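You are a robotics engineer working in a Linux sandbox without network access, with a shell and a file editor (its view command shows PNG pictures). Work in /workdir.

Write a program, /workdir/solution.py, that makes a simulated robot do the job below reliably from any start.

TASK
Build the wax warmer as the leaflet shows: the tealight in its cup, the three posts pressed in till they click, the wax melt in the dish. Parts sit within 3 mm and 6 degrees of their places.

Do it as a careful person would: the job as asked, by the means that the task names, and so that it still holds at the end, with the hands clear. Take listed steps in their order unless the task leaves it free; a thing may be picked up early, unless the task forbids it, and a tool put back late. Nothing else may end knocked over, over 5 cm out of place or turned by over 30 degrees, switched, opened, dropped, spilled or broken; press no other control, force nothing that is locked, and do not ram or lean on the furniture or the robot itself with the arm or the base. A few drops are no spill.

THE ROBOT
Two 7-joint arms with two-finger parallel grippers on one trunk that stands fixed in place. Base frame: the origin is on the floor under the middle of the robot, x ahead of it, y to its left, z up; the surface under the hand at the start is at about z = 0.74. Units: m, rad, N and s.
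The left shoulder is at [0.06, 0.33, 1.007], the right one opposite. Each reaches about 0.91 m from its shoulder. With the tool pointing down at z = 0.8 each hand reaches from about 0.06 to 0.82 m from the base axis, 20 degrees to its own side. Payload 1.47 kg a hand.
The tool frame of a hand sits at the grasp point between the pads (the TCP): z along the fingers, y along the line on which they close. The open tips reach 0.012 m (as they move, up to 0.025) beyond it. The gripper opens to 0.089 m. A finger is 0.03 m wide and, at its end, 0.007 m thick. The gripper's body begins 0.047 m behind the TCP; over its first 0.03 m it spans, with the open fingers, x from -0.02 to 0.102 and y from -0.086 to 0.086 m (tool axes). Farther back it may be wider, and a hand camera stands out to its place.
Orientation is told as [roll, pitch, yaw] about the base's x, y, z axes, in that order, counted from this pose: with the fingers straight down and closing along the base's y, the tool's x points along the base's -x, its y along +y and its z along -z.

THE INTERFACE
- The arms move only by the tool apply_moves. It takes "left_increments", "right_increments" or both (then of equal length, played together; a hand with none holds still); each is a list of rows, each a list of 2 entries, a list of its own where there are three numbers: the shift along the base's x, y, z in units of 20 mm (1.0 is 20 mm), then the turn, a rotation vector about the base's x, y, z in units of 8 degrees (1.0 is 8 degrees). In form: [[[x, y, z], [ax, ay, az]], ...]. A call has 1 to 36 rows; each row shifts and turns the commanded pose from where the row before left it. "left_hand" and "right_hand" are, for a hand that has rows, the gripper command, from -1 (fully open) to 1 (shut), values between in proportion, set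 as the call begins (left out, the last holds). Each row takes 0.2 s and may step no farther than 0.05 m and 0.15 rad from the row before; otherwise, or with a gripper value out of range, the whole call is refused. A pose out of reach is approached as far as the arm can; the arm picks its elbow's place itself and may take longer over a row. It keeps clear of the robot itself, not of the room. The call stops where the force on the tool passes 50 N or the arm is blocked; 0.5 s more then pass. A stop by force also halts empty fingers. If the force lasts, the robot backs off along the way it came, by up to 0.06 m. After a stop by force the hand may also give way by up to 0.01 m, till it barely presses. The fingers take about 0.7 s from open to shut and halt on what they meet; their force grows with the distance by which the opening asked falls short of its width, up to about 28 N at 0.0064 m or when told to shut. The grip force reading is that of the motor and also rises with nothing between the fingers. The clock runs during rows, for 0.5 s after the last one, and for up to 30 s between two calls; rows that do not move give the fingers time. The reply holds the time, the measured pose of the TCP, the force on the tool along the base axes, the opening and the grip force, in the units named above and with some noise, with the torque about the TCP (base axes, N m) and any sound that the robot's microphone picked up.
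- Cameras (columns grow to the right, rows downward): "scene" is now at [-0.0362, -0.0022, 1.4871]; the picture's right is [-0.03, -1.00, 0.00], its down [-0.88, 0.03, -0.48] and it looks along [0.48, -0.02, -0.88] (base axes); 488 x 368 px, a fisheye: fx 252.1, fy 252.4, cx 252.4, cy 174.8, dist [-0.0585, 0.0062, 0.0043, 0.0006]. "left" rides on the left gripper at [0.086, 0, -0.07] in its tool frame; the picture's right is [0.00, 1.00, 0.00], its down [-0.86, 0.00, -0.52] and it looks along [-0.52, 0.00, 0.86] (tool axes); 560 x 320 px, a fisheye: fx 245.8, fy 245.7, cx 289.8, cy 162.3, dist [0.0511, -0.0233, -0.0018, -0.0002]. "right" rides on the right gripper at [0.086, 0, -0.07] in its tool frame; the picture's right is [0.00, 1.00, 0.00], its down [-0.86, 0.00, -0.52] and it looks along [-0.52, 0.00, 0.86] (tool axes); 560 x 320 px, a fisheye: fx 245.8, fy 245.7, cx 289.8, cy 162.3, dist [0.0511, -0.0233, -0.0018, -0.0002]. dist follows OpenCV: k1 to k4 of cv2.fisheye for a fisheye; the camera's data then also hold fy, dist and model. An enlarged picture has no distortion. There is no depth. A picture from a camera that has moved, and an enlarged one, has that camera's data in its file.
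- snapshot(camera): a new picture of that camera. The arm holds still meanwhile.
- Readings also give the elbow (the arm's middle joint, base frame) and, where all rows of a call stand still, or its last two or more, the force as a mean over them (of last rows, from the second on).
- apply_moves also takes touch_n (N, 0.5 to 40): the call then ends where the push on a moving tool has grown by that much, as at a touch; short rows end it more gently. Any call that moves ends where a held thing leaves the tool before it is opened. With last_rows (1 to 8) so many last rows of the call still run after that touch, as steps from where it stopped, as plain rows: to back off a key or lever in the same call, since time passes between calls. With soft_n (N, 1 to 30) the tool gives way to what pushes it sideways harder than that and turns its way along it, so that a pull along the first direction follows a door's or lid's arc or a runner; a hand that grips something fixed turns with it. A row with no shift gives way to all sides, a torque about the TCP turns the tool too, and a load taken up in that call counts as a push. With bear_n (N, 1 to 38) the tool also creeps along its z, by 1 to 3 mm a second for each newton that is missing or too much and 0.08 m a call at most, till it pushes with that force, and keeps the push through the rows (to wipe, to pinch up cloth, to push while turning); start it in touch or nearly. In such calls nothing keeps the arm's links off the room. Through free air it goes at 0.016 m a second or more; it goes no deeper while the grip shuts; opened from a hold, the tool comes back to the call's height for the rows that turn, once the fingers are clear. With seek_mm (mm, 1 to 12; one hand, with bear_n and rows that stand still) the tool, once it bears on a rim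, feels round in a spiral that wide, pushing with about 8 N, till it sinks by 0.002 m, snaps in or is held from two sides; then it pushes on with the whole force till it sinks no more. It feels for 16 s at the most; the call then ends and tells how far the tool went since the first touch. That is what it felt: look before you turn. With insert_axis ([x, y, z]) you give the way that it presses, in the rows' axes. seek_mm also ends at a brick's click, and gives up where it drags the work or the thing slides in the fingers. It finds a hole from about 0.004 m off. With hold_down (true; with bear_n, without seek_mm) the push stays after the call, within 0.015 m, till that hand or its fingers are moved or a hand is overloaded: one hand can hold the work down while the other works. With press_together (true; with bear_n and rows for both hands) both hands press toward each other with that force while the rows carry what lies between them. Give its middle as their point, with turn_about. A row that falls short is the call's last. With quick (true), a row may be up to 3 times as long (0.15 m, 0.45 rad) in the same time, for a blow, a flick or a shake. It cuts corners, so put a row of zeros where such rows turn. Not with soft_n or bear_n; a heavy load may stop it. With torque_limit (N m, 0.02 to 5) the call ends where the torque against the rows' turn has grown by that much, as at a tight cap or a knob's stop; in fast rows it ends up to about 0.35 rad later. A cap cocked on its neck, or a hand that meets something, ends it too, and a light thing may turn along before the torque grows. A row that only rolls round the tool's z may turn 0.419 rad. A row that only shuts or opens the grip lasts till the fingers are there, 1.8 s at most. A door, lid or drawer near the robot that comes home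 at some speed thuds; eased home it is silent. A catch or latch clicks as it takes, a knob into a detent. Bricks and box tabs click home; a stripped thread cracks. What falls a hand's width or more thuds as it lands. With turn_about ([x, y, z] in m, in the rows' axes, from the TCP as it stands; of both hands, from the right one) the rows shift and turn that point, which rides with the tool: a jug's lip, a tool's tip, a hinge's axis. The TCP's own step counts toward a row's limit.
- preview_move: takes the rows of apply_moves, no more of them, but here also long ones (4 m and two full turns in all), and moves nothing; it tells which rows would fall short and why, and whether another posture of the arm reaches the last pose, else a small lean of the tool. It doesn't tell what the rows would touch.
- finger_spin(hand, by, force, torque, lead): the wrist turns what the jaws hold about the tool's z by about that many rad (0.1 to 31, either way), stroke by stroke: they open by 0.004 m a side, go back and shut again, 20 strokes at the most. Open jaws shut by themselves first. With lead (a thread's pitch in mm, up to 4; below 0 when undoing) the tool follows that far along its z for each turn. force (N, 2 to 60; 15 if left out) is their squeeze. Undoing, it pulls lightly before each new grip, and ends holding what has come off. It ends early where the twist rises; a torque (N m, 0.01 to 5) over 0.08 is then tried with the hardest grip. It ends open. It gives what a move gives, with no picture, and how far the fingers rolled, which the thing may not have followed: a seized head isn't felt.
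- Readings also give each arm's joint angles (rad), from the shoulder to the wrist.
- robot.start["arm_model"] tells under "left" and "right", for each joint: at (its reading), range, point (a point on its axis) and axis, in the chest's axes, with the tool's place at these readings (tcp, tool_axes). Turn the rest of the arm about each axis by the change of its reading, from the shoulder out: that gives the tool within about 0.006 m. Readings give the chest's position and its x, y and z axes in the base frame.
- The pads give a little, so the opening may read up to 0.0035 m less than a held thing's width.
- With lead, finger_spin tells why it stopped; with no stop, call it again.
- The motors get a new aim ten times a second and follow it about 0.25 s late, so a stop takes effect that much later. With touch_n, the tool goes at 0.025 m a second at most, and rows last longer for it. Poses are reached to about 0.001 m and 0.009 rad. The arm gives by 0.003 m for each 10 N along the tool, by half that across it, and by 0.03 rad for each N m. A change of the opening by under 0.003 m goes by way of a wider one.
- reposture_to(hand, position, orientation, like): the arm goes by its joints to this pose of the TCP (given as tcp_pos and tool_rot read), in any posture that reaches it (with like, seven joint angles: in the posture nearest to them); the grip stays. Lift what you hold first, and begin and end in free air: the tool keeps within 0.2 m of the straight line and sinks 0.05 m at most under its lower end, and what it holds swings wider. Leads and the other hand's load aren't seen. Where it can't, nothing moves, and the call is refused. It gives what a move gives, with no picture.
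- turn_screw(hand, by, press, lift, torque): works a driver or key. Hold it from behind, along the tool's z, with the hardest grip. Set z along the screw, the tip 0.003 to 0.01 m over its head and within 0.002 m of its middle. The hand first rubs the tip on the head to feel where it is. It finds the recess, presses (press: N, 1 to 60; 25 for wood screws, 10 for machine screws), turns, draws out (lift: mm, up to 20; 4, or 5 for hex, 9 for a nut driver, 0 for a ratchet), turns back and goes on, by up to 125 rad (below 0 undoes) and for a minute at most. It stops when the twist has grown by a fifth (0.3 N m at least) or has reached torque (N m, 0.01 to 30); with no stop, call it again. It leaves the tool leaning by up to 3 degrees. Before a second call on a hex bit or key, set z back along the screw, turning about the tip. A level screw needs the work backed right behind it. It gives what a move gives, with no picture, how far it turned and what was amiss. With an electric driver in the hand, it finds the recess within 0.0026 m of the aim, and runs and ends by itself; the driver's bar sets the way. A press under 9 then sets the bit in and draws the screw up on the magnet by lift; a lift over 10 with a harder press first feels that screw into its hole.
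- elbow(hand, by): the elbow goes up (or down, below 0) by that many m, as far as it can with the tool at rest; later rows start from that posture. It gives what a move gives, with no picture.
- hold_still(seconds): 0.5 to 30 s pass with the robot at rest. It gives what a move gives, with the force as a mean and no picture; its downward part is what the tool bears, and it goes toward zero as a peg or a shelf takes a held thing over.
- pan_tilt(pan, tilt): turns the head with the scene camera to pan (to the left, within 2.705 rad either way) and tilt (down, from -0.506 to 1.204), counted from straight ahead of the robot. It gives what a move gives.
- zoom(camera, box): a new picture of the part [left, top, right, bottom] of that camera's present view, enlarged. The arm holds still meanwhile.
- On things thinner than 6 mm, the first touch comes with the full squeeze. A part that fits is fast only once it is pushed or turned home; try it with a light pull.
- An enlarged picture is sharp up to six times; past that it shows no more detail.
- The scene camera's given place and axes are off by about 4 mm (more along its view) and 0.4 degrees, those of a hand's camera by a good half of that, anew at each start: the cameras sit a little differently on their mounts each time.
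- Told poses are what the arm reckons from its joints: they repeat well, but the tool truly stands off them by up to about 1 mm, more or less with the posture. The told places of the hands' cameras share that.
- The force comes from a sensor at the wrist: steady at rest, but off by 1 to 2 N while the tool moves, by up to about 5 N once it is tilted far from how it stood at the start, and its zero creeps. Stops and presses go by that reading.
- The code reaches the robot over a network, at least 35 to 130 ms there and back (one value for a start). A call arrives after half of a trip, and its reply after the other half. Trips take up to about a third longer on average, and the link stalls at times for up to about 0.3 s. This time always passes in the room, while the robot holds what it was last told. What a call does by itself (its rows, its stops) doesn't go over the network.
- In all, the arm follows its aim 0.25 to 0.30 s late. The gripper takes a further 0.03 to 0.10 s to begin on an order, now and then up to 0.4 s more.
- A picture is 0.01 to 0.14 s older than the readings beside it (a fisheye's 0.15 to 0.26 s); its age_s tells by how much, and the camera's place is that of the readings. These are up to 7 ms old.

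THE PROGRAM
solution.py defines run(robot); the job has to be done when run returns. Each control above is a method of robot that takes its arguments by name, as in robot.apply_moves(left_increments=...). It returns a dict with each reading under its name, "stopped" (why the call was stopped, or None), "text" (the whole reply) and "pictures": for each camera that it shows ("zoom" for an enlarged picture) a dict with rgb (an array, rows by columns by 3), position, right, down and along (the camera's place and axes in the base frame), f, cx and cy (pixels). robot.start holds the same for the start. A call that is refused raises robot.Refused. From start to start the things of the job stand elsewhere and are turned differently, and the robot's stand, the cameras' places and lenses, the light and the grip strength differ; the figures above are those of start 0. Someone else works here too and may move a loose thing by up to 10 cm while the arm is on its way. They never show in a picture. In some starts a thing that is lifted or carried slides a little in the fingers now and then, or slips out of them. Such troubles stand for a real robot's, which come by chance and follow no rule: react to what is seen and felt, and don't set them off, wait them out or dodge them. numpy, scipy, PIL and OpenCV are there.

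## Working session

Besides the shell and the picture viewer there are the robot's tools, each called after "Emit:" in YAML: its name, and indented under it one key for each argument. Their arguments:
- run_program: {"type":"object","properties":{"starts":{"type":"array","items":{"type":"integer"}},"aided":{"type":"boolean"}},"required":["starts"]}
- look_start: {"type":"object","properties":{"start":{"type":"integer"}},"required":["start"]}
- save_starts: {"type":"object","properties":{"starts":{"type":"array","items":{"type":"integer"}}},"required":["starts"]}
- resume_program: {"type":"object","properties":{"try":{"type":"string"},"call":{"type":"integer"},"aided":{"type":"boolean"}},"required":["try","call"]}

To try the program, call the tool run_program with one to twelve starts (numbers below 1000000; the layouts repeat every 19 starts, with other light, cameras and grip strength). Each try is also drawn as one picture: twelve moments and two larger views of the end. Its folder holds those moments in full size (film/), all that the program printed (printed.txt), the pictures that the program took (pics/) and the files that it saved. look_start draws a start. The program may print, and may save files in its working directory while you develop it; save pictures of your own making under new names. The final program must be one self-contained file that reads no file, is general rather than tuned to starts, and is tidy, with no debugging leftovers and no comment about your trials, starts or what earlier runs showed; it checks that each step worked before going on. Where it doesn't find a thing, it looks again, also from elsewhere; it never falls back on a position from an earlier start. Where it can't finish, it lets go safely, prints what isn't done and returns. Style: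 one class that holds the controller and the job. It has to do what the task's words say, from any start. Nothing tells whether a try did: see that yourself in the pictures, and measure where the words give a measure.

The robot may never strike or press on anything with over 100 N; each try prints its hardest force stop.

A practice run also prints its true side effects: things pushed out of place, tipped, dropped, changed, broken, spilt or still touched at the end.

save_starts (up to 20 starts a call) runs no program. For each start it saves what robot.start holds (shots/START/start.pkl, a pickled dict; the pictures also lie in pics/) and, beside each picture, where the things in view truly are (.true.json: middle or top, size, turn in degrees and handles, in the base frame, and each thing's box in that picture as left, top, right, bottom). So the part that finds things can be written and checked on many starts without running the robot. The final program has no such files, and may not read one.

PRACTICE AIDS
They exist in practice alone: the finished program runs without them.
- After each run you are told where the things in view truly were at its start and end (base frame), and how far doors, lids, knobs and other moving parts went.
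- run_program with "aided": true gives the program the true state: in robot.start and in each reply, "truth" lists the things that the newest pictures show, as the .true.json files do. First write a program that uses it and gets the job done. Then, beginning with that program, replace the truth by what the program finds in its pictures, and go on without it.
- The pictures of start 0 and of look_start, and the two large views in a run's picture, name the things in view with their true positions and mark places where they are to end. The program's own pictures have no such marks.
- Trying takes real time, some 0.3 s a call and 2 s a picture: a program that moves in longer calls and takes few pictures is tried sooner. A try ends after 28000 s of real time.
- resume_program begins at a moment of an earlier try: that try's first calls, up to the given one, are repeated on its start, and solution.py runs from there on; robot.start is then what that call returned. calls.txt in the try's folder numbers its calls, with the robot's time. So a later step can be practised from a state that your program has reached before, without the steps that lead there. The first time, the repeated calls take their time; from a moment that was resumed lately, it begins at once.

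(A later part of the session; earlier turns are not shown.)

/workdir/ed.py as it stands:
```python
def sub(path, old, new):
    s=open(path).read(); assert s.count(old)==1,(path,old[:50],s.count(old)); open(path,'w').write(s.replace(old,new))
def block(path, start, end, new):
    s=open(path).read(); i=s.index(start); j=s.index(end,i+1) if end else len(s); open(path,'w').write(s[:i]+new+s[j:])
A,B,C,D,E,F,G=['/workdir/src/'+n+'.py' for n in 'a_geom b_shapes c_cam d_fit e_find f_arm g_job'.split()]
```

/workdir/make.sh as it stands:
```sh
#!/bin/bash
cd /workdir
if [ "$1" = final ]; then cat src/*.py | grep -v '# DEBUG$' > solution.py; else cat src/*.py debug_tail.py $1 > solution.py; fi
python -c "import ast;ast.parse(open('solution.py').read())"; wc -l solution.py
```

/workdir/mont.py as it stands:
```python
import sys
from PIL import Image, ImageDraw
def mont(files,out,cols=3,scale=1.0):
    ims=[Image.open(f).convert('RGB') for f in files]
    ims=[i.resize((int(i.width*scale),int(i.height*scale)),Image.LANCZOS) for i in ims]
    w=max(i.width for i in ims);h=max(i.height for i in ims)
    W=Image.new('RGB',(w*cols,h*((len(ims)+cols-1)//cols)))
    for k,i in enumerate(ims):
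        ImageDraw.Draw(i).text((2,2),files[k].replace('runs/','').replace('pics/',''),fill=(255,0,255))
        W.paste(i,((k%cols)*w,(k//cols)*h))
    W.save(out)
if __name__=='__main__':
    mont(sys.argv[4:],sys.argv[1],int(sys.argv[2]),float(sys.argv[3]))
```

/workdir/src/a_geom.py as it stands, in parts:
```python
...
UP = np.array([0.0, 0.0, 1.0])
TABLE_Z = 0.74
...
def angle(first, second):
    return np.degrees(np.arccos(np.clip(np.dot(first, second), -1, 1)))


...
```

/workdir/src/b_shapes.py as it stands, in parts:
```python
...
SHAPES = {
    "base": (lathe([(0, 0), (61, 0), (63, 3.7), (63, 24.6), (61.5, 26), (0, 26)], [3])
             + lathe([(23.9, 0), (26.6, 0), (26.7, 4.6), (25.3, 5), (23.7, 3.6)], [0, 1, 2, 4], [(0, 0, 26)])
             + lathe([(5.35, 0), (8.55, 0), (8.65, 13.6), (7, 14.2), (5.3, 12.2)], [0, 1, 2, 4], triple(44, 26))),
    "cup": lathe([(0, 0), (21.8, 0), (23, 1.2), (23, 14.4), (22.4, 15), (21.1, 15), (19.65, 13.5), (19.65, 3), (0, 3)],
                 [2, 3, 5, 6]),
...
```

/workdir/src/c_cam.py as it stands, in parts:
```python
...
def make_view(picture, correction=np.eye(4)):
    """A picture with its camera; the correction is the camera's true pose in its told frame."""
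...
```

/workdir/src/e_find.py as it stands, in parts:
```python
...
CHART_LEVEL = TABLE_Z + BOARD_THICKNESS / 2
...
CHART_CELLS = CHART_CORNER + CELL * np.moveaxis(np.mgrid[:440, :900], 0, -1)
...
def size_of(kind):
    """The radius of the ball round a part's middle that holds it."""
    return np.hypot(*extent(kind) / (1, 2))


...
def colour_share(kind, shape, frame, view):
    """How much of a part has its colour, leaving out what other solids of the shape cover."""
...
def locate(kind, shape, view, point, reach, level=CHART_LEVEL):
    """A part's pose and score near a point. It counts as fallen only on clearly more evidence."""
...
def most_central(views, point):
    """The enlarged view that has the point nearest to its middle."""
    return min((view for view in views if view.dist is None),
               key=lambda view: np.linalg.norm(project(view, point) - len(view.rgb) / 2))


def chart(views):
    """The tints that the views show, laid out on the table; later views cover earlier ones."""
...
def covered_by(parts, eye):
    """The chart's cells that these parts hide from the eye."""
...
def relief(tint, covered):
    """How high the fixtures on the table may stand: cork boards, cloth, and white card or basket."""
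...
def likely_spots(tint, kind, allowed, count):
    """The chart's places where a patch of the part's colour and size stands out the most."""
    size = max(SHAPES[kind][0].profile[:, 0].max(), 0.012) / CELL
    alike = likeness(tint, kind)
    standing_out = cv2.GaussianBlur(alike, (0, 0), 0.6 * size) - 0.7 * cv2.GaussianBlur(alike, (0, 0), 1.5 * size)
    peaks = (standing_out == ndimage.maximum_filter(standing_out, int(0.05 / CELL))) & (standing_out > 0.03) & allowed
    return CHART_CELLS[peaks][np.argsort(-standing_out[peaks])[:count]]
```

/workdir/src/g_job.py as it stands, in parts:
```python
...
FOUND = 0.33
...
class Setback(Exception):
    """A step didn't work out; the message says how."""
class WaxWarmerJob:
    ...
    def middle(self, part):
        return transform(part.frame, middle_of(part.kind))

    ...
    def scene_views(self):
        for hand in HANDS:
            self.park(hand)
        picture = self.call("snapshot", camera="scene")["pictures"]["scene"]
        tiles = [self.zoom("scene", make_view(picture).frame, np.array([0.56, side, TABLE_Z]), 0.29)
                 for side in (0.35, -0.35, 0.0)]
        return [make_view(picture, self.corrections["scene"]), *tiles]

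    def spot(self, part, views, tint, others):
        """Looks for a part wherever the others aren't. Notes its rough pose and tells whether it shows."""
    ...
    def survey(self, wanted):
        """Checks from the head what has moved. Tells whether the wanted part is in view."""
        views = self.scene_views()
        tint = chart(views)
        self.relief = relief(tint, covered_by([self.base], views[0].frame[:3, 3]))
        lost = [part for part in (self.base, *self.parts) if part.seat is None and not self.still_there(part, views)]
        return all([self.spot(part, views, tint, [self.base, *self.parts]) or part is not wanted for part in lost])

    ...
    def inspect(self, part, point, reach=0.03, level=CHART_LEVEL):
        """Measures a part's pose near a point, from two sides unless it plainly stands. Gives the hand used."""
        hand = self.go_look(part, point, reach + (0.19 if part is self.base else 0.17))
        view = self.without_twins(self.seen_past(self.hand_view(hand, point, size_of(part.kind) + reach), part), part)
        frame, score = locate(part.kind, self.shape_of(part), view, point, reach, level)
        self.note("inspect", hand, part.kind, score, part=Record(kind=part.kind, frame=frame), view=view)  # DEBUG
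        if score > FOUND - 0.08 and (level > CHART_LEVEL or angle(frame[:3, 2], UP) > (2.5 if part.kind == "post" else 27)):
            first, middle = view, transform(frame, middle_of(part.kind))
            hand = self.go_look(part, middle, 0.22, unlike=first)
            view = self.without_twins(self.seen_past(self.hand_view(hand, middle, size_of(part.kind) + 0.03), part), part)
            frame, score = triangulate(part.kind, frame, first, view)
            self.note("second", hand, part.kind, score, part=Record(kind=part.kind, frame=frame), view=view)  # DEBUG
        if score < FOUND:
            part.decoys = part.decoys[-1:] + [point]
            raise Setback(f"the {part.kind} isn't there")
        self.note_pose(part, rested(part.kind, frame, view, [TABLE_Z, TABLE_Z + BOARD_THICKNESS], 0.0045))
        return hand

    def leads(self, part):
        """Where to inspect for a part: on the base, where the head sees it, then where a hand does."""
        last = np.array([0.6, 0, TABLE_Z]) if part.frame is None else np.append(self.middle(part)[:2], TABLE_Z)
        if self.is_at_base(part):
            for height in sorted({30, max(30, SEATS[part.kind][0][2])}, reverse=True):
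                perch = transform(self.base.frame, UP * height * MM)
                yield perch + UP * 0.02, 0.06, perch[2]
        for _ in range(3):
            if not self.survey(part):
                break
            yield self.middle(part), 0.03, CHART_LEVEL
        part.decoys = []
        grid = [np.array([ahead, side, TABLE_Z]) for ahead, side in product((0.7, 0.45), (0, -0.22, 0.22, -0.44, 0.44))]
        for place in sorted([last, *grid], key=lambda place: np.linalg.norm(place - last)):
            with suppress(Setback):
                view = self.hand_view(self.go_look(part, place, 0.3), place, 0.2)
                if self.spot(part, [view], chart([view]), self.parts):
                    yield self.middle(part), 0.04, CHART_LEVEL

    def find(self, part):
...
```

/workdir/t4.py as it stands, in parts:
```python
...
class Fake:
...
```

Emit:
run_program:
  starts: [37,19,21,28]

```text
start 37: the program ran to its end; ended at 584 s after 299 calls; force stops 0; side effects: none; picture: runs/023_start37/film.png
truly, at the start (base frame, m): warmer base middle [0.714, -0.028, 0.76], turned 100.0 degrees; amber candle cup middle [0.566, -0.202, 0.755], turned -105.0 degrees; white tealight middle [0.728, -0.333, 0.761], turned 53.0 degrees; three-armed ring middle [0.565, 0.016, 0.745], turned 121.0 degrees; melt dish middle [0.526, -0.337, 0.752], turned -75.0 degrees; flower wax melt middle [0.679, -0.188, 0.758], turned -170.0 degrees; brass post middle [0.737, 0.265, 0.794], turned 90.0 degrees; brass post middle [0.737, 0.205, 0.794], turned 90.0 degrees; brass post middle [0.737, 0.145, 0.794], turned 90.0 degrees; post board middle [0.675, 0.205, 0.754], turned -90.0 degrees; dish board middle [0.667, -0.257, 0.744], turned -96.0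 degrees
truly, at the end (base frame, m): warmer base middle [0.714, -0.028, 0.76], turned 100.0 degrees; amber candle cup middle [0.566, -0.202, 0.755], turned -105.0 degrees; white tealight middle [0.728, -0.333, 0.761], turned 53.0 degrees; three-armed ring middle [0.565, 0.016, 0.745], turned 121.0 degrees; melt dish middle [0.526, -0.337, 0.752], turned -75.0 degrees; flower wax melt middle [0.679, -0.188, 0.758], turned -170.0 degrees; brass post middle [0.737, 0.265, 0.794], turned 90.0 degrees; brass post middle [0.737, 0.205, 0.794], turned 90.0 degrees; brass post middle [0.737, 0.145, 0.794], turned 90.0 degrees; teal t-shirt middle [0.673, 0.534, 0.79], its own corners (two of the hem, then the upper outer ends) [[0.772, 0.491, 0.746], [0.74, 0.51, 0.745], [0.77, 0.574, 0.775], [0.77, 0.559, 0.748]], the middle of its top edge [0.614, 0.556, 0.822], 12% lying open; washing basket middle [0.67, 0.54, 0.782], turned -90.0 degrees; dish board middle [0.667, -0.257, 0.744], turned -96.0 degrees; folded teal t-shirt middle [0.729, -0.579, 0.769], turned -89.0 degrees; folded teal t-shirt middle [0.746, -0.574, 0.749], turned -91.0 degrees; post board middle [0.675, 0.205, 0.754], turned -90.0 degrees
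Setback: the cup is nowhere to be seen
Setback: the cup is nowhere to be seen
Setback: the cup is nowhere to be seen
Setback: the cup is nowhere to be seen
Setback: the cup is nowhere to be seen
Setback: the cup is nowhere to be seen
Setback: the cup is nowhere to be seen
Not done: not in place are cup, tealight, post, post, post, ring, dish, melt

start 19: the program ran to its end; ended at 478 s after 254 calls; force stops 0; side effects: none; picture: runs/023_start19/film.png
truly, at the start (base frame, m): warmer base middle [0.655, -0.103, 0.76], turned -94.0 degrees; amber candle cup middle [0.505, -0.095, 0.747], turned -131.0 degrees; white tealight middle [0.765, -0.175, 0.752], turned -157.0 degrees; three-armed ring middle [0.471, 0.113, 0.745], turned -80.0 degrees; melt dish middle [0.728, -0.25, 0.761], turned 161.0 degrees; flower wax melt middle [0.533, -0.288, 0.749], turned -140.0 degrees; brass post middle [0.737, 0.165, 0.794], turned 90.0 degrees; brass post middle [0.737, 0.105, 0.794], turned 90.0 degrees; brass post middle [0.737, 0.045, 0.794], turned 90.0 degrees; dish board middle [0.675, -0.335, 0.744], turned -90.0 degrees; post board middle [0.675, 0.105, 0.754], turned -90.0 degrees; teal t-shirt middle [0.673, 0.434, 0.79], its own corners (two of the hem, then the upper outer ends) [[0.772, 0.391, 0.746], [0.74, 0.41, 0.745], [0.77, 0.474, 0.775], [0.77, 0.459, 0.748]], the middle of its top edge [0.615, 0.456, 0.822], 12% lying open; washing basket middle [0.67, 0.44, 0.782], turned -90.0 degrees; wax warmer leaflet middle [0.903, -0.214, 0.873], turned -90.0 degrees
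truly, at the end (base frame, m): warmer base middle [0.655, -0.103, 0.76], turned -94.0 degrees; amber candle cup middle [0.655, -0.103, 0.773], turned -136.0 degrees; white tealight middle [0.655, -0.103, 0.782], turned -143.0 degrees; three-armed ring middle [0.666, -0.103, 0.849], turned -94.0 degrees; melt dish middle [0.656, -0.102, 0.859], turned -173.0 degrees; flower wax melt middle [0.656, -0.102, 0.867], turned -124.0 degrees; brass post middle [0.636, -0.063, 0.812], turned 70.0 degrees; brass post middle [0.699, -0.106, 0.812], turned 86.0 degrees; brass post middle [0.63, -0.139, 0.812], turned 86.0 degrees; teal t-shirt middle [0.673, 0.434, 0.79], its own corners (two of the hem, then the upper outer ends) [[0.772, 0.391, 0.746], [0.74, 0.41, 0.745], [0.77, 0.474, 0.775], [0.77, 0.459, 0.748]], the middle of its top edge [0.615, 0.456, 0.822], 12% lying open; washing basket middle [0.67, 0.44, 0.782], turned -90.0 degrees; dish board middle [0.675, -0.335, 0.744], turned -90.0 degrees
The wax warmer is built.

start 21: the program ran to its end; ended at 465 s after 256 calls; force stops 0; side effects: none; picture: runs/023_start21/film.png
truly, at the start (base frame, m): warmer base middle [0.662, 0.005, 0.76], turned 89.0 degrees; amber candle cup middle [0.616, -0.121, 0.756], turned -177.0 degrees; white tealight middle [0.675, -0.265, 0.761], turned -147.0 degrees; three-armed ring middle [0.507, 0.049, 0.745], turned 94.0 degrees; melt dish middle [0.893, -0.201, 0.752], turned 34.0 degrees; flower wax melt middle [0.502, -0.273, 0.755], turned -65.0 degrees; brass post middle [0.687, 0.315, 0.794], turned 90.0 degrees; brass post middle [0.687, 0.255, 0.794], turned 90.0 degrees; brass post middle [0.687, 0.195, 0.794], turned 90.0 degrees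; dish board middle [0.599, -0.207, 0.744], turned -75.0 degrees; teal t-shirt middle [0.623, 0.584, 0.79], its own corners (two of the hem, then the upper outer ends) [[0.722, 0.541, 0.746], [0.69, 0.56, 0.745], [0.72, 0.624, 0.775], [0.72, 0.609, 0.748]], the middle of its top edge [0.564, 0.606, 0.822], 12% lying open; washing basket middle [0.62, 0.59, 0.782], turned -90.0 degrees
truly, at the end (base frame, m): warmer base middle [0.662, 0.005, 0.76], turned 89.0 degrees; amber candle cup middle [0.662, 0.005, 0.773], turned -178.0 degrees; white tealight middle [0.662, 0.006, 0.782], turned -133.0 degrees; three-armed ring middle [0.651, 0.005, 0.849], turned 89.0 degrees; melt dish middle [0.662, 0.006, 0.859], turned 62.0 degrees; flower wax melt middle [0.663, 0.006, 0.867], turned -107.0 degrees; brass post middle [0.685, 0.043, 0.812], turned 59.0 degrees; brass post middle [0.683, -0.033, 0.812], turned 74.0 degrees; brass post middle [0.618, 0.006, 0.812], turned 74.0 degrees; teal t-shirt middle [0.623, 0.584, 0.79], its own corners (two of the hem, then the upper outer ends) [[0.722, 0.541, 0.746], [0.69, 0.56, 0.745], [0.72, 0.624, 0.775], [0.72, 0.609, 0.748]], the middle of its top edge [0.564, 0.606, 0.822], 12% lying open; folded teal t-shirt middle [0.679, -0.529, 0.769], turned -89.0 degrees; washing basket middle [0.62, 0.59, 0.782], turned -90.0 degrees; folded teal t-shirt middle [0.696, -0.524, 0.749], turned -91.0 degrees; post board middle [0.625, 0.255, 0.754], turned -90.0 degrees; dish board middle [0.599, -0.207, 0.744], turned -75.0 degrees
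The wax warmer is built.

start 28: the program ran to its end; ended at 463 s after 255 calls; force stops 0; side effects: none; picture: runs/023_start28/film.png
truly, at the start (base frame, m): warmer base middle [0.656, -0.048, 0.76], turned -106.0 degrees; amber candle cup middle [0.732, -0.296, 0.756], turned -178.0 degrees; white tealight middle [0.739, -0.378, 0.759], turned -54.0 degrees; three-armed ring middle [0.508, 0.102, 0.75], turned -108.0 degrees; melt dish middle [0.527, -0.161, 0.752], turned -107.0 degrees; flower wax melt middle [0.468, -0.372, 0.749], turned 40.0 degrees; brass post middle [0.687, 0.215, 0.794], turned 90.0 degrees; brass post middle [0.687, 0.155, 0.794], turned 90.0 degrees; brass post middle [0.687, 0.095, 0.794], turned 90.0 degrees; post board middle [0.625, 0.155, 0.754], turned -90.0 degrees; dish board middle [0.628, -0.29, 0.744], turned -89.0 degrees; teal t-shirt middle [0.623, 0.484, 0.79], its own corners (two of the hem, then the upper outer ends) [[0.722, 0.441, 0.746], [0.69, 0.46, 0.745], [0.72, 0.524, 0.775], [0.72, 0.509, 0.748]], the middle of its top edge [0.565, 0.506, 0.822], 12% lying open
truly, at the end (base frame, m): warmer base middle [0.656, -0.048, 0.76], turned -106.0 degrees; amber candle cup middle [0.656, -0.048, 0.773], turned -163.0 degrees; white tealight middle [0.656, -0.048, 0.782], turned 4.0 degrees; three-armed ring middle [0.654, -0.038, 0.849], turned 14.0 degrees; melt dish middle [0.657, -0.048, 0.859], turned -93.0 degrees; flower wax melt middle [0.658, -0.047, 0.867], turned 75.0 degrees; brass post middle [0.645, -0.006, 0.812], turned 75.0 degrees; brass post middle [0.699, -0.06, 0.812], turned 75.0 degrees; brass post middle [0.625, -0.079, 0.812], turned 75.0 degrees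; teal t-shirt middle [0.623, 0.484, 0.79], its own corners (two of the hem, then the upper outer ends) [[0.722, 0.441, 0.746], [0.69, 0.46, 0.745], [0.72, 0.524, 0.775], [0.72, 0.509, 0.748]], the middle of its top edge [0.565, 0.506, 0.822], 12% lying open; washing basket middle [0.62, 0.49, 0.782], turned -90.0 degrees; dish board middle [0.628, -0.29, 0.744], turned -89.0 degrees; folded teal t-shirt middle [0.679, -0.629, 0.769], turned -89.0 degrees; folded teal t-shirt middle [0.696, -0.624, 0.749], turned -91.0 degrees; post board middle [0.625, 0.155, 0.754], turned -90.0 degrees
The wax warmer is built.
```

```bash
cd /workdir; ls runs/023_start37/pics | head -50; head -40 runs/023_start37/calls.txt | cut -c1-150
```

```text
000_left.json
000_left.png
000_right.json
000_right.png
000_scene.json
000_scene.png
004_zoom.json
004_zoom.png
007_zoom.json
007_zoom.png
010_scene.json
010_scene.png
011_zoom.json
011_zoom.png
012_zoom.json
012_zoom.png
013_zoom.json
013_zoom.png
016_zoom.json
016_zoom.png
020_scene.json
020_scene.png
021_zoom.json
021_zoom.png
022_zoom.json
022_zoom.png
023_zoom.json
023_zoom.png
024_scene.json
024_scene.png
025_zoom.json
025_zoom.png
026_zoom.json
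026_zoom.png
027_zoom.json
027_zoom.png
030_zoom.json
030_zoom.png
033_zoom.json
033_zoom.png
035_zoom.json
035_zoom.png
040_zoom.json
040_zoom.png
045_zoom.json
045_zoom.png
050_zoom.json
050_zoom.png
055_zoom.json
055_zoom.png
1 3.5 s reposture_to
2 5.0 s apply_moves
3 5.1 s zoom
4 8.4 s reposture_to
5 10.0 s apply_moves
6 10.0 s zoom
7 11.4 s pan_tilt
8 11.5 s snapshot
9 11.5 s zoom
10 11.6 s zoom
11 11.7 s zoom
12 17.6 s apply_moves
13 17.6 s zoom
14 22.1 s apply_moves
15 23.1 s reposture_to
16 23.1 s snapshot
17 23.2 s zoom
18 23.3 s zoom
19 23.4 s zoom
20 45.4 s snapshot
21 45.4 s zoom
22 45.5 s zoom
23 45.6 s zoom
24 53.5 s apply_moves
25 53.6 s zoom
26 58.8 s apply_moves
27 58.8 s zoom
28 63.5 s apply_moves
29 63.5 s zoom
30 67.8 s apply_moves
31 68.8 s reposture_to
32 72.2 s apply_moves
33 72.3 s zoom
34 77.6 s apply_moves
35 78.4 s reposture_to
36 81.6 s apply_moves
37 81.7 s zoom
38 84.5 s apply_moves
39 85.3 s reposture_to
40 88.5 s apply_moves
```

View /workdir/runs/023_start37/film.png

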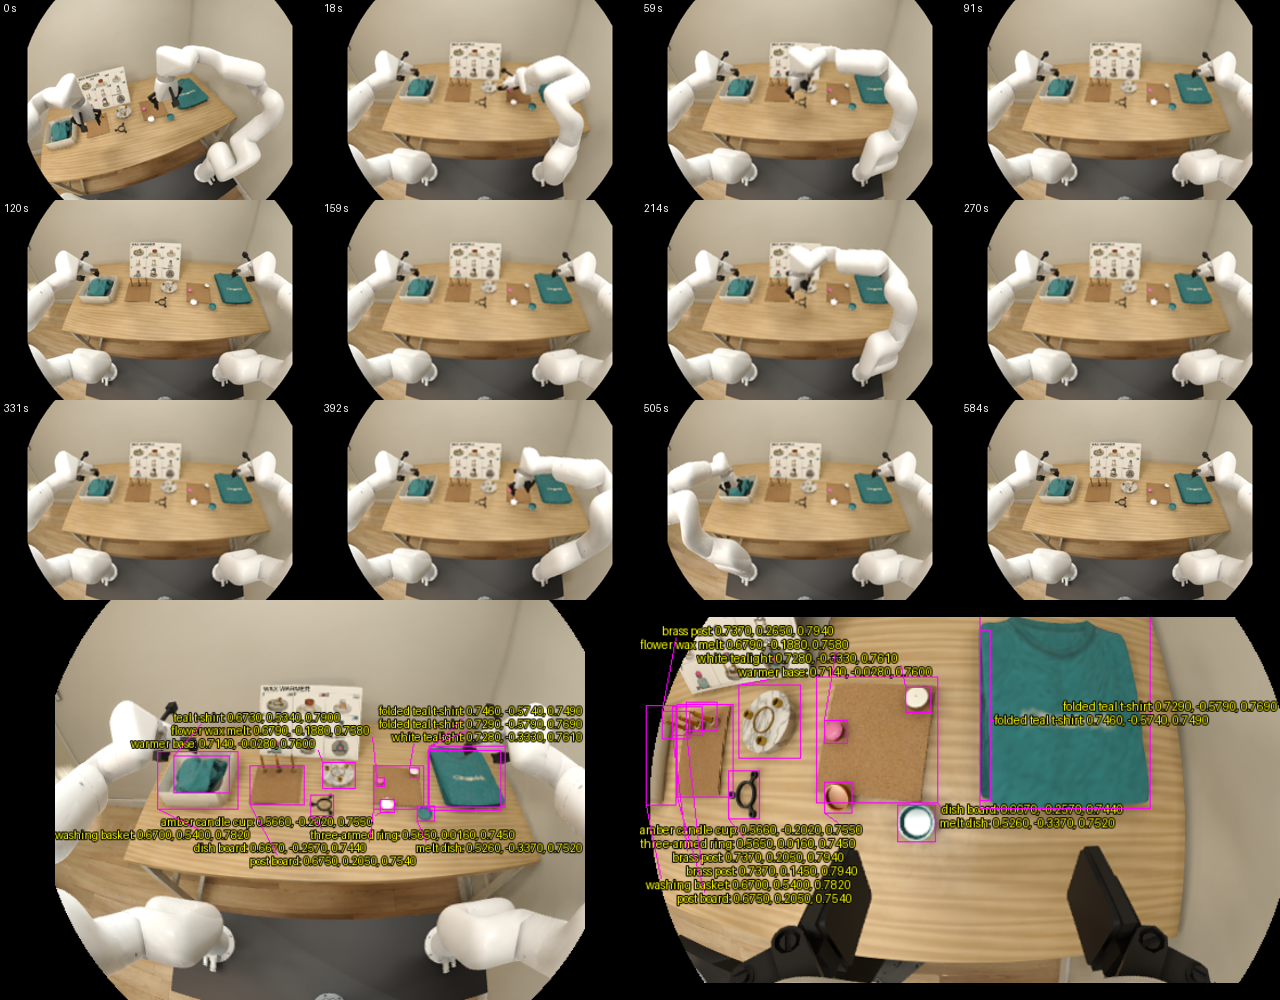

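```bash
cd /workdir && cat t4.py; cat runs/023_start37/pics/011_zoom.json; ls runs/023_start37/pics | wc -l; python mont.py pics/m.png 4 0.6 runs/023_start37/pics/0{12,13,30,33,35,40,45,50}_zoom.png
```

```text
from dev import *
class Fake:
    Refused=Exception
WaxWarmerJob.note=lambda s,*a,**k:SC.append(a[2]) if a[0]=='spot' else None
def job(s):
    D=data(s); r=Fake(); r.start=pickle.load(open(f'shots/{s}/start.pkl','rb')); J=WaxWarmerJob(r)
    J.scene_views=lambda:[make_view(p,J.corrections['scene']) for p in [D['scene']]+D['tiles']]
    V=J.scene_views(); J.relief=relief(chart(V),covered_by([],None)); J.spot(J.base,V,chart(V),[]); B=true_pose(D['T']['warmer base'][0])
    J.corrections['scene']=pose(difference(J.base.frame,B)[0]@V[0].frame[:3,:3]); J.base.frame=B
    J.survey(J.base); return J,D
SC=[]
if __name__=='__main__':
  for s in map(int,sys.argv[1:]):
    SC.clear(); t=time.time(); J,D=job(s); out=[f"{SC[0]:.2f} {np.linalg.norm(J.corrections['scene'][:3,3])*1000:.0f}"]
    for p,sc in zip(J.parts,SC[1:]):
        if p.frame is None: out.append(p.kind+' MISS'); continue
        tt=min((t for n in NAMES if NAMES[n]==p.kind for t in D['T'][n]),key=lambda t:np.linalg.norm(p.frame[:3,3]-t['centre']))
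        e=(transform(p.frame,middle_of(p.kind))-transform(true_pose(tt),middle_of(p.kind)))*1000
        out.append(f"{p.kind[:2]} {sc:.2f} {e[0]:.0f},{e[1]:.0f},{e[2]:.0f} t{angle(p.frame[:3,2],UP)-tt['tilt']:.0f}")
    print(s,'|'.join(out),f'{time.time()-t:.0f}s',flush=True)
{"position": [-0.0231, 0.0, 1.5029], "right": [-0.0002, -1.0, 0.0], "down": [-0.752, 0.0001, -0.6591], "along": [0.6591, -0.0001, -0.752], "f": 680.6, "cx": 536.5, "cy": 185.6, "age_s": 0.232}224
```

View /workdir/pics/m.png

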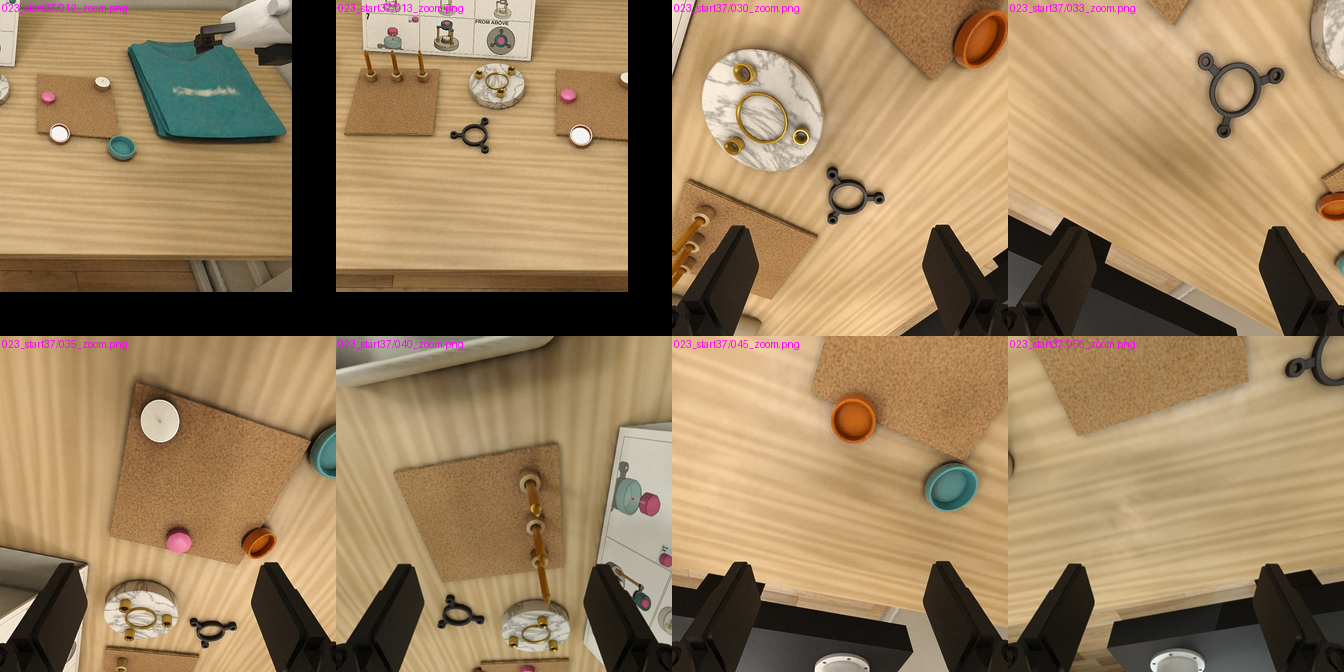

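```bash
cd /workdir && cat >> dev.py <<'E'
def pic(path):
    d=json.load(open(path+'.json')); d['rgb']=cv2.imread(path+'.png')[...,::-1].copy(); return d
E
cat > t8.py <<'E'
from t4 import *
import t4
run=sys.argv[1]; r=Fake(); r.start=pickle.load(open(f'shots/18/start.pkl','rb')); J=WaxWarmerJob(r)
WaxWarmerJob.note=lambda s,*a,part=None,**k:print(*a,None if part.frame is None else (J.middle(part),angle(part.frame[:3,2],UP)))
P=[pic(f'{run}/pics/010_scene')]+[pic(f'{run}/pics/01{k}_zoom') for k in (1,2,3)]
J.scene_views=lambda:[make_view(p,J.corrections['scene']) for p in P]
V=J.scene_views(); J.relief=relief(chart(V),covered_by([],None)); J.spot(J.base,V,chart(V),[]); J.survey(J.base)
allowed = (J.relief < TABLE_Z + 0.02) & (np.abs(CHART_CELLS - (0.6, 0)) < (0.36, 0.62)).all(axis=-1)
print(likely_spots(chart(V),'cup',allowed,8))
pt=np.array([0.566,-0.202,0.755]); v=most_central(V,pt)
f,s=locate('cup',SHAPES['cup'],v,pt,0.025); print(f[:3,3],s,colour_share('cup',SHAPES['cup'],f,v))
f,s=locate('tealight',SHAPES['tealight'],v,pt,0.025); print(f[:3,3],s,colour_share('tealight',SHAPES['tealight'],f,v))
pt=np.array([0.728,-0.333,0.761]); v=most_central(V,pt)
f,s=locate('tealight',SHAPES['tealight'],v,pt,0.025); print(f[:3,3],s,colour_share('tealight',SHAPES['tealight'],f,v))
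E
python t8.py runs/023_start37
```

```text
spot base 0.6129554137345833 (array([ 0.7115, -0.0335,  0.7604]), np.float64(0.28263255579198127))
spot cup 0.33 None
spot tealight 0.659224527824064 (array([ 0.55  , -0.2005,  0.7696]), np.float64(37.71962287397084))
spot post 0.5926495030733939 (array([0.7361, 0.1982, 0.7936]), np.float64(1.9176092541144285))
spot post 0.5963160139097958 (array([0.7366, 0.1386, 0.7935]), np.float64(0.13985882487937903))
spot post 0.6028836218834585 (array([0.7366, 0.2585, 0.7936]), np.float64(1.8010758228471013))
spot ring 0.6752068819256507 (array([0.5727, 0.0163, 0.7455]), np.float64(0.6657701662777598))
spot dish 0.5975953305493517 (array([ 0.5219, -0.3395,  0.7528]), np.float64(2.3697777976482564))
spot melt 0.7862749677247856 (array([ 0.6756, -0.1929,  0.7584]), np.float64(0.7587839169423153))
[[ 0.572 -0.208]
 [ 0.788  0.212]
 [ 0.782  0.274]
 [ 0.788  0.148]]
[ 0.5567 -0.2061  0.7527] 0.29628092125160366 0.15397019565631576
[ 0.5658 -0.2055  0.7498] 0.6498649173281621 0.6075819730758667
[ 0.7274 -0.3391  0.7433] 0.6786319162202155 0.5220217108726501
```

```bash
cd /workdir && python - <<'E'
from ed import *
sub(G,'''                if self.spot(part, [view], chart([view]), self.parts):
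                    yield self.middle(part), 0.04, CHART_LEVEL
''','''                if self.spot(part, [view], chart([view]), [other for other in self.parts if other.kind == part.kind]):
                    self.forget_mistaken(part)
                    yield self.middle(part), 0.04, CHART_LEVEL

    def forget_mistaken(self, part):
        """Forgets the places of other parts that this one was taken for from afar."""
        for other in self.parts:
            if other.kind != part.kind and other.seat is None and other.frame is not None:
                if np.linalg.norm(self.middle(other) - self.middle(part)) < size_of(other.kind) + 0.008 < 0.05:
                    other.frame = None
''')
sub(G,'''        if score < FOUND:
            raise Setback(f"the {part.kind} has moved")
''','''        if score < FOUND:
            part.decoys = [self.middle(part)]
            raise Setback(f"the {part.kind} has moved")
''')
E
sed -i 's/^DROPS=.*/DROPS=dict(cup=1,tealight=1,ring=1,dish=1,melt=1)/; s/^SHARE=.*/SHARE=(0.0,0.8)/' h_drop.py; ./make.sh h_drop.py
```

```text
1496 solution.py
```

Emit:
run_program:
  starts: [37,41,44,49,52,54]
  aided: true

```text
start 37: the program ran to its end; ended at 841 s after 416 calls; force stops 0; side effects: none; picture: runs/024_start37/film.png
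truly, at the start (base frame, m): warmer base middle [0.714, -0.028, 0.76], turned 100.0 degrees; amber candle cup middle [0.566, -0.202, 0.755], turned -105.0 degrees; white tealight middle [0.728, -0.333, 0.761], turned 53.0 degrees; three-armed ring middle [0.565, 0.016, 0.745], turned 121.0 degrees; melt dish middle [0.526, -0.337, 0.752], turned -75.0 degrees; flower wax melt middle [0.679, -0.188, 0.758], turned -170.0 degrees; brass post middle [0.737, 0.265, 0.794], turned 90.0 degrees; brass post middle [0.737, 0.205, 0.794], turned 90.0 degrees; brass post middle [0.737, 0.145, 0.794], turned 90.0 degrees; post board middle [0.675, 0.205, 0.754], turned -90.0 degrees; dish board middle [0.667, -0.257, 0.744], turned -96.0 degrees
truly, at the end (base frame, m): warmer base middle [0.714, -0.028, 0.76], turned 100.0 degrees; amber candle cup middle [0.714, -0.028, 0.773], turned -61.0 degrees; white tealight middle [0.714, -0.027, 0.782], turned 42.0 degrees; three-armed ring middle [0.703, -0.029, 0.849], turned 100.0 degrees; melt dish middle [0.714, -0.026, 0.859], turned -57.0 degrees; flower wax melt middle [0.714, -0.025, 0.867], turned -140.0 degrees; brass post middle [0.67, -0.035, 0.812], turned 55.0 degrees; brass post middle [0.729, 0.014, 0.812], turned 85.0 degrees; brass post middle [0.742, -0.061, 0.812], turned 84.0 degrees; teal t-shirt middle [0.673, 0.534, 0.79], its own corners (two of the hem, then the upper outer ends) [[0.772, 0.491, 0.746], [0.74, 0.51, 0.745], [0.77, 0.574, 0.775], [0.77, 0.559, 0.748]], the middle of its top edge [0.614, 0.556, 0.822], 12% lying open; washing basket middle [0.67, 0.54, 0.782], turned -90.0 degrees; dish board middle [0.667, -0.257, 0.744], turned -96.0 degrees; folded teal t-shirt middle [0.729,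 -0.579, 0.769], turned -89.0 degrees; folded teal t-shirt middle [0.746, -0.574, 0.749], turned -91.0 degrees; post board middle [0.675, 0.205, 0.754], turned -90.0 degrees
Setback: the held thing left the tool
Setback: the held thing left the tool
Setback: the tealight isn't in its seat
Setback: stopped in row 6 (right hand): the held thing left the tool; the commanded pose is now the measured one
Setback: the held thing left the tool
Setback: the ring isn't in its seat
Setback: the held thing left the tool
Setback: the dish isn't in its seat
Setback: the held thing left the tool
The wax warmer is built.

start 41: the program ran to its end; ended at 739 s after 390 calls; force stops 0; side effects: none; picture: runs/024_start41/film.png
truly, at the start (base frame, m): warmer base middle [0.621, 0.005, 0.76], turned -98.0 degrees; amber candle cup middle [0.464, -0.068, 0.747], turned -118.0 degrees; white tealight middle [0.603, -0.116, 0.752], turned -108.0 degrees; three-armed ring middle [0.517, 0.185, 0.752], turned 32.0 degrees; melt dish middle [0.704, -0.319, 0.761], turned -57.0 degrees; flower wax melt middle [0.684, -0.233, 0.758], turned -168.0 degrees; brass post middle [0.687, 0.265, 0.794], turned 90.0 degrees; brass post middle [0.687, 0.205, 0.794], turned 90.0 degrees; brass post middle [0.687, 0.145, 0.794], turned 90.0 degrees; dish board middle [0.64, -0.246, 0.744], turned -92.0 degrees; post board middle [0.625, 0.205, 0.754], turned -90.0 degrees
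truly, at the end (base frame, m): warmer base middle [0.621, 0.005, 0.76], turned -98.0 degrees; amber candle cup middle [0.622, 0.005, 0.773], turned -108.0 degrees; white tealight middle [0.621, 0.005, 0.782], turned -87.0 degrees; three-armed ring middle [0.615, -0.004, 0.849], turned 142.0 degrees; melt dish middle [0.621, 0.005, 0.859], turned 46.0 degrees; flower wax melt middle [0.621, 0.005, 0.867], turned -143.0 degrees; brass post middle [0.594, -0.03, 0.812], turned 52.0 degrees; brass post middle [0.665, -0.002, 0.812], turned 67.0 degrees; brass post middle [0.605, 0.046, 0.812], turned 82.0 degrees; teal t-shirt middle [0.623, 0.534, 0.79], its own corners (two of the hem, then the upper outer ends) [[0.722, 0.491, 0.746], [0.69, 0.51, 0.745], [0.72, 0.574, 0.775], [0.72, 0.559, 0.748]], the middle of its top edge [0.564, 0.556, 0.822], 12% lying open; washing basket middle [0.62, 0.54, 0.782], turned -90.0 degrees; folded teal t-shirt middle [0.679, -0.579, 0.769], turned -89.0 degrees; dish board middle [0.64, -0.246, 0.744], turned -92.0 degrees; folded teal t-shirt middle [0.696, -0.574, 0.749], turned -91.0 degrees; post board middle [0.625, 0.205, 0.754], turned -90.0 degrees
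Setback: the cup has moved
Setback: the held thing left the tool
Setback: the held thing left the tool
Setback: the held thing left the tool
Setback: the ring isn't in its seat
Setback: the held thing left the tool
Setback: the held thing left the tool
The wax warmer is built.

start 44: the program ran to its end; ended at 746 s after 392 calls; force stops 0; side effects: none; picture: runs/024_start44/film.png
truly, at the start (base frame, m): warmer base middle [0.582, -0.036, 0.76], turned 106.0 degrees; amber candle cup middle [0.711, -0.236, 0.756], turned 138.0 degrees; white tealight middle [0.642, -0.397, 0.757], turned 90.0 degrees; three-armed ring middle [0.614, 0.192, 0.754], turned 174.0 degrees; melt dish middle [0.557, -0.181, 0.758], turned 135.0 degrees; flower wax melt middle [0.418, -0.191, 0.749], turned 78.0 degrees; brass post middle [0.687, 0.215, 0.794], turned 90.0 degrees; brass post middle [0.687, 0.155, 0.794], turned 90.0 degrees; brass post middle [0.687, 0.095, 0.794], turned 90.0 degrees; post board middle [0.625, 0.155, 0.754], turned -90.0 degrees; dish board middle [0.625, -0.285, 0.744], turned -90.0 degrees; teal t-shirt middle [0.623, 0.484, 0.79], its own corners (two of the hem, then the upper outer ends) [[0.722, 0.441, 0.746], [0.69, 0.46, 0.745], [0.72, 0.524, 0.775], [0.72, 0.509, 0.748]], the middle of its top edge [0.565, 0.506, 0.822], 12% lying open; washing basket middle [0.62, 0.49, 0.782], turned -90.0 degrees
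truly, at the end (base frame, m): warmer base middle [0.582, -0.036, 0.76], turned 106.0 degrees; amber candle cup middle [0.582, -0.036, 0.773], turned 124.0 degrees; white tealight middle [0.582, -0.036, 0.782], turned 139.0 degrees; three-armed ring middle [0.571, -0.039, 0.849], turned 106.0 degrees; melt dish middle [0.583, -0.036, 0.859], turned -150.0 degrees; flower wax melt middle [0.582, -0.036, 0.867], turned 91.0 degrees; brass post middle [0.592, 0.007, 0.812], turned 76.0 degrees; brass post middle [0.614, -0.067, 0.812], turned 61.0 degrees; brass post middle [0.54, -0.049, 0.812], turned 61.0 degrees; teal t-shirt middle [0.623, 0.484, 0.79], its own corners (two of the hem, then the upper outer ends) [[0.722, 0.441, 0.746], [0.69, 0.46, 0.745], [0.72, 0.524, 0.775], [0.72, 0.509, 0.748]], the middle of its top edge [0.565, 0.506, 0.822], 12% lying open; washing basket middle [0.62, 0.49, 0.782], turned -90.0 degrees; dish board middle [0.625, -0.285, 0.744], turned -90.0 degrees; folded teal t-shirt middle [0.679, -0.629, 0.769], turned -89.0 degrees; folded teal t-shirt middle [0.696, -0.624, 0.749], turned -91.0 degrees; post board middle [0.625, 0.155, 0.754], turned -90.0 degrees
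Setback: the held thing left the tool
Setback: the tealight has moved
Setback: the held thing left the tool
Setback: the held thing left the tool
Setback: the ring isn't in its seat
Setback: the held thing left the tool
Setback: the dish isn't in its seat
Setback: the held thing left the tool
The wax warmer is built.

start 49: the program ran to its end; ended at 795 s after 392 calls; force stops 0; side effects: none; picture: runs/024_start49/film.png
truly, at the start (base frame, m): warmer base middle [0.615, -0.03, 0.76], turned -85.0 degrees; amber candle cup middle [0.729, -0.114, 0.747], turned 13.0 degrees; white tealight middle [0.641, -0.169, 0.761], turned -31.0 degrees; three-armed ring middle [0.485, -0.058, 0.745], turned -94.0 degrees; melt dish middle [0.667, -0.242, 0.761], turned 10.0 degrees; flower wax melt middle [0.591, -0.367, 0.749], turned -20.0 degrees; brass post middle [0.687, 0.265, 0.794], turned 90.0 degrees; brass post middle [0.687, 0.205, 0.794], turned 90.0 degrees; brass post middle [0.687, 0.145, 0.794], turned 90.0 degrees; dish board middle [0.625, -0.235, 0.744], turned -90.0 degrees; folded teal t-shirt middle [0.679, -0.579, 0.769], turned -89.0 degrees; post board middle [0.625, 0.205, 0.754], turned -90.0 degrees; folded teal t-shirt middle [0.696, -0.574, 0.749], turned -91.0 degrees; wax warmer leaflet middle [0.89, -0.086, 0.873], turned -96.0 degrees
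truly, at the end (base frame, m): warmer base middle [0.615, -0.03, 0.76], turned -86.0 degrees; amber candle cup middle [0.616, -0.03, 0.773], turned 31.0 degrees; white tealight middle [0.615, -0.029, 0.782], turned -8.0 degrees; three-armed ring middle [0.627, -0.028, 0.849], turned -86.0 degrees; melt dish middle [0.616, -0.029, 0.859], turned 109.0 degrees; flower wax melt middle [0.616, -0.028, 0.867], turned 19.0 degrees; brass post middle [0.596, -0.069, 0.812], turned 49.0 degrees; brass post middle [0.659, -0.027, 0.812], turned 64.0 degrees; brass post middle [0.591, 0.007, 0.812], turned 80.0 degrees; teal t-shirt middle [0.623, 0.534, 0.79], its own corners (two of the hem, then the upper outer ends) [[0.723, 0.491, 0.746], [0.69, 0.509, 0.745], [0.72, 0.574, 0.775], [0.72, 0.559, 0.748]], the middle of its top edge [0.565, 0.556, 0.822], 12% lying open; washing basket middle [0.62, 0.54, 0.782], turned -90.0 degrees; folded teal t-shirt middle [0.679, -0.579, 0.769], turned -89.0 degrees; dish board middle [0.625, -0.236, 0.744], turned -90.0 degrees; folded teal t-shirt middle [0.696, -0.574, 0.749], turned -91.0 degrees; post board middle [0.625, 0.205, 0.754], turned -90.0 degrees
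Setback: the held thing left the tool
Setback: the held thing left the tool
Setback: the tealight isn't in its seat
Setback: the held thing left the tool
Setback: the ring isn't in its seat
Setback: the ring has moved
Setback: the held thing left the tool
Setback: the dish isn't in its seat
Setback: the held thing left the tool
The wax warmer is built.

start 52: the program ran to its end; ended at 762 s after 426 calls; force stops 0; side effects: none; picture: runs/024_start52/film.png
truly, at the start (base frame, m): warmer base middle [0.471, -0.079, 0.76], turned -177.0 degrees; amber candle cup middle [0.629, -0.28, 0.756], turned -28.0 degrees; white tealight middle [0.527, -0.26, 0.761], turned 17.0 degrees; three-armed ring middle [0.392, 0.156, 0.748], turned 18.0 degrees; melt dish middle [0.39, -0.362, 0.752], turned 93.0 degrees; flower wax melt middle [0.583, -0.143, 0.749], turned -47.0 degrees; brass post middle [0.576, 0.214, 0.794], turned 101.0 degrees; brass post middle [0.587, 0.155, 0.794], turned 101.0 degrees; brass post middle [0.598, 0.096, 0.794], turned 101.0 degrees; post board middle [0.526, 0.144, 0.754], turned -79.0 degrees; wax warmer leaflet middle [0.81, 0.071, 0.873], turned -105.0 degrees; dish board middle [0.579, -0.289, 0.744], turned -88.0 degrees
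truly, at the end (base frame, m): warmer base middle [0.405, -0.045, 0.76], turned -174.0 degrees; amber candle cup middle [0.405, -0.045, 0.773], turned -28.0 degrees; white tealight middle [0.405, -0.045, 0.782], turned 36.0 degrees; three-armed ring middle [0.414, -0.039, 0.849], turned -55.0 degrees; melt dish middle [0.405, -0.045, 0.859], turned 121.0 degrees; flower wax melt middle [0.405, -0.046, 0.867], turned -24.0 degrees; brass post middle [0.409, -0.089, 0.812], turned 61.0 degrees; brass post middle [0.441, -0.02, 0.812], turned 75.0 degrees; brass post middle [0.365, -0.027, 0.812], turned 81.0 degrees; teal t-shirt middle [0.573, 0.484, 0.79], its own corners (two of the hem, then the upper outer ends) [[0.672, 0.441, 0.746], [0.64, 0.46, 0.745], [0.67, 0.524, 0.775], [0.67, 0.509, 0.748]], the middle of its top edge [0.515, 0.506, 0.822], 12% lying open; washing basket middle [0.57, 0.49, 0.782], turned -90.0 degrees; dish board middle [0.579, -0.289, 0.744], turned -88.0 degrees; folded teal t-shirt middle [0.629, -0.629, 0.769], turned -89.0 degrees; folded teal t-shirt middle [0.646, -0.624, 0.749], turned -91.0 degrees; post board middle [0.526, 0.144, 0.754], turned -79.0 degrees
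Setback: the held thing left the tool
Setback: the cup isn't in its seat
Setback: the base isn't where it was
Setback: the held thing left the tool
Setback: the tealight isn't in its seat
Setback: the held thing left the tool
Setback: the held thing left the tool
Setback: the held thing left the tool
The wax warmer is built.

start 54: the program ran to its end; ended at 683 s after 381 calls; force stops 0; side effects: none; picture: runs/024_start54/film.png
truly, at the start (base frame, m): warmer base middle [0.702, -0.132, 0.76], turned -69.0 degrees; amber candle cup middle [0.755, -0.286, 0.756], turned 69.0 degrees; white tealight middle [0.55, -0.069, 0.752], turned 131.0 degrees; three-armed ring middle [0.562, 0.132, 0.752], turned -162.0 degrees; melt dish middle [0.665, -0.4, 0.761], turned 115.0 degrees; flower wax melt middle [0.553, -0.168, 0.749], turned 141.0 degrees; brass post middle [0.737, 0.165, 0.794], turned 90.0 degrees; brass post middle [0.737, 0.105, 0.794], turned 90.0 degrees; brass post middle [0.737, 0.045, 0.794], turned 90.0 degrees; teal t-shirt middle [0.673, 0.434, 0.79], its own corners (two of the hem, then the upper outer ends) [[0.772, 0.391, 0.746], [0.74, 0.41, 0.745], [0.77, 0.474, 0.775], [0.77, 0.459, 0.748]], the middle of its top edge [0.615, 0.456, 0.822], 12% lying open
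truly, at the end (base frame, m): warmer base middle [0.702, -0.132, 0.76], turned -69.0 degrees; amber candle cup middle [0.703, -0.132, 0.773], turned 11.0 degrees; white tealight middle [0.703, -0.132, 0.782], turned 121.0 degrees; three-armed ring middle [0.701, -0.144, 0.849], turned 171.0 degrees; melt dish middle [0.704, -0.133, 0.859], turned 137.0 degrees; flower wax melt middle [0.703, -0.133, 0.867], turned 126.0 degrees; brass post middle [0.743, -0.117, 0.812], turned 80.0 degrees; brass post middle [0.695, -0.176, 0.812], turned 80.0 degrees; brass post middle [0.668, -0.105, 0.812], turned 81.0 degrees; teal t-shirt middle [0.673, 0.434, 0.79], its own corners (two of the hem, then the upper outer ends) [[0.772, 0.391, 0.746], [0.74, 0.41, 0.745], [0.77, 0.474, 0.775], [0.77, 0.459, 0.748]], the middle of its top edge [0.615, 0.456, 0.822], 12% lying open; washing basket middle [0.67, 0.44, 0.782], turned -90.0 degrees; dish board middle [0.684, -0.357, 0.744], turned -93.0 degrees
Setback: the cup has moved
Setback: the held thing left the tool
Setback: the cup isn't in its seat
Setback: the held thing left the tool
Setback: the tealight isn't in its seat
Setback: the held thing left the tool
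Setback: the held thing left the tool
Setback: the held thing left the tool
The wax warmer is built.
```

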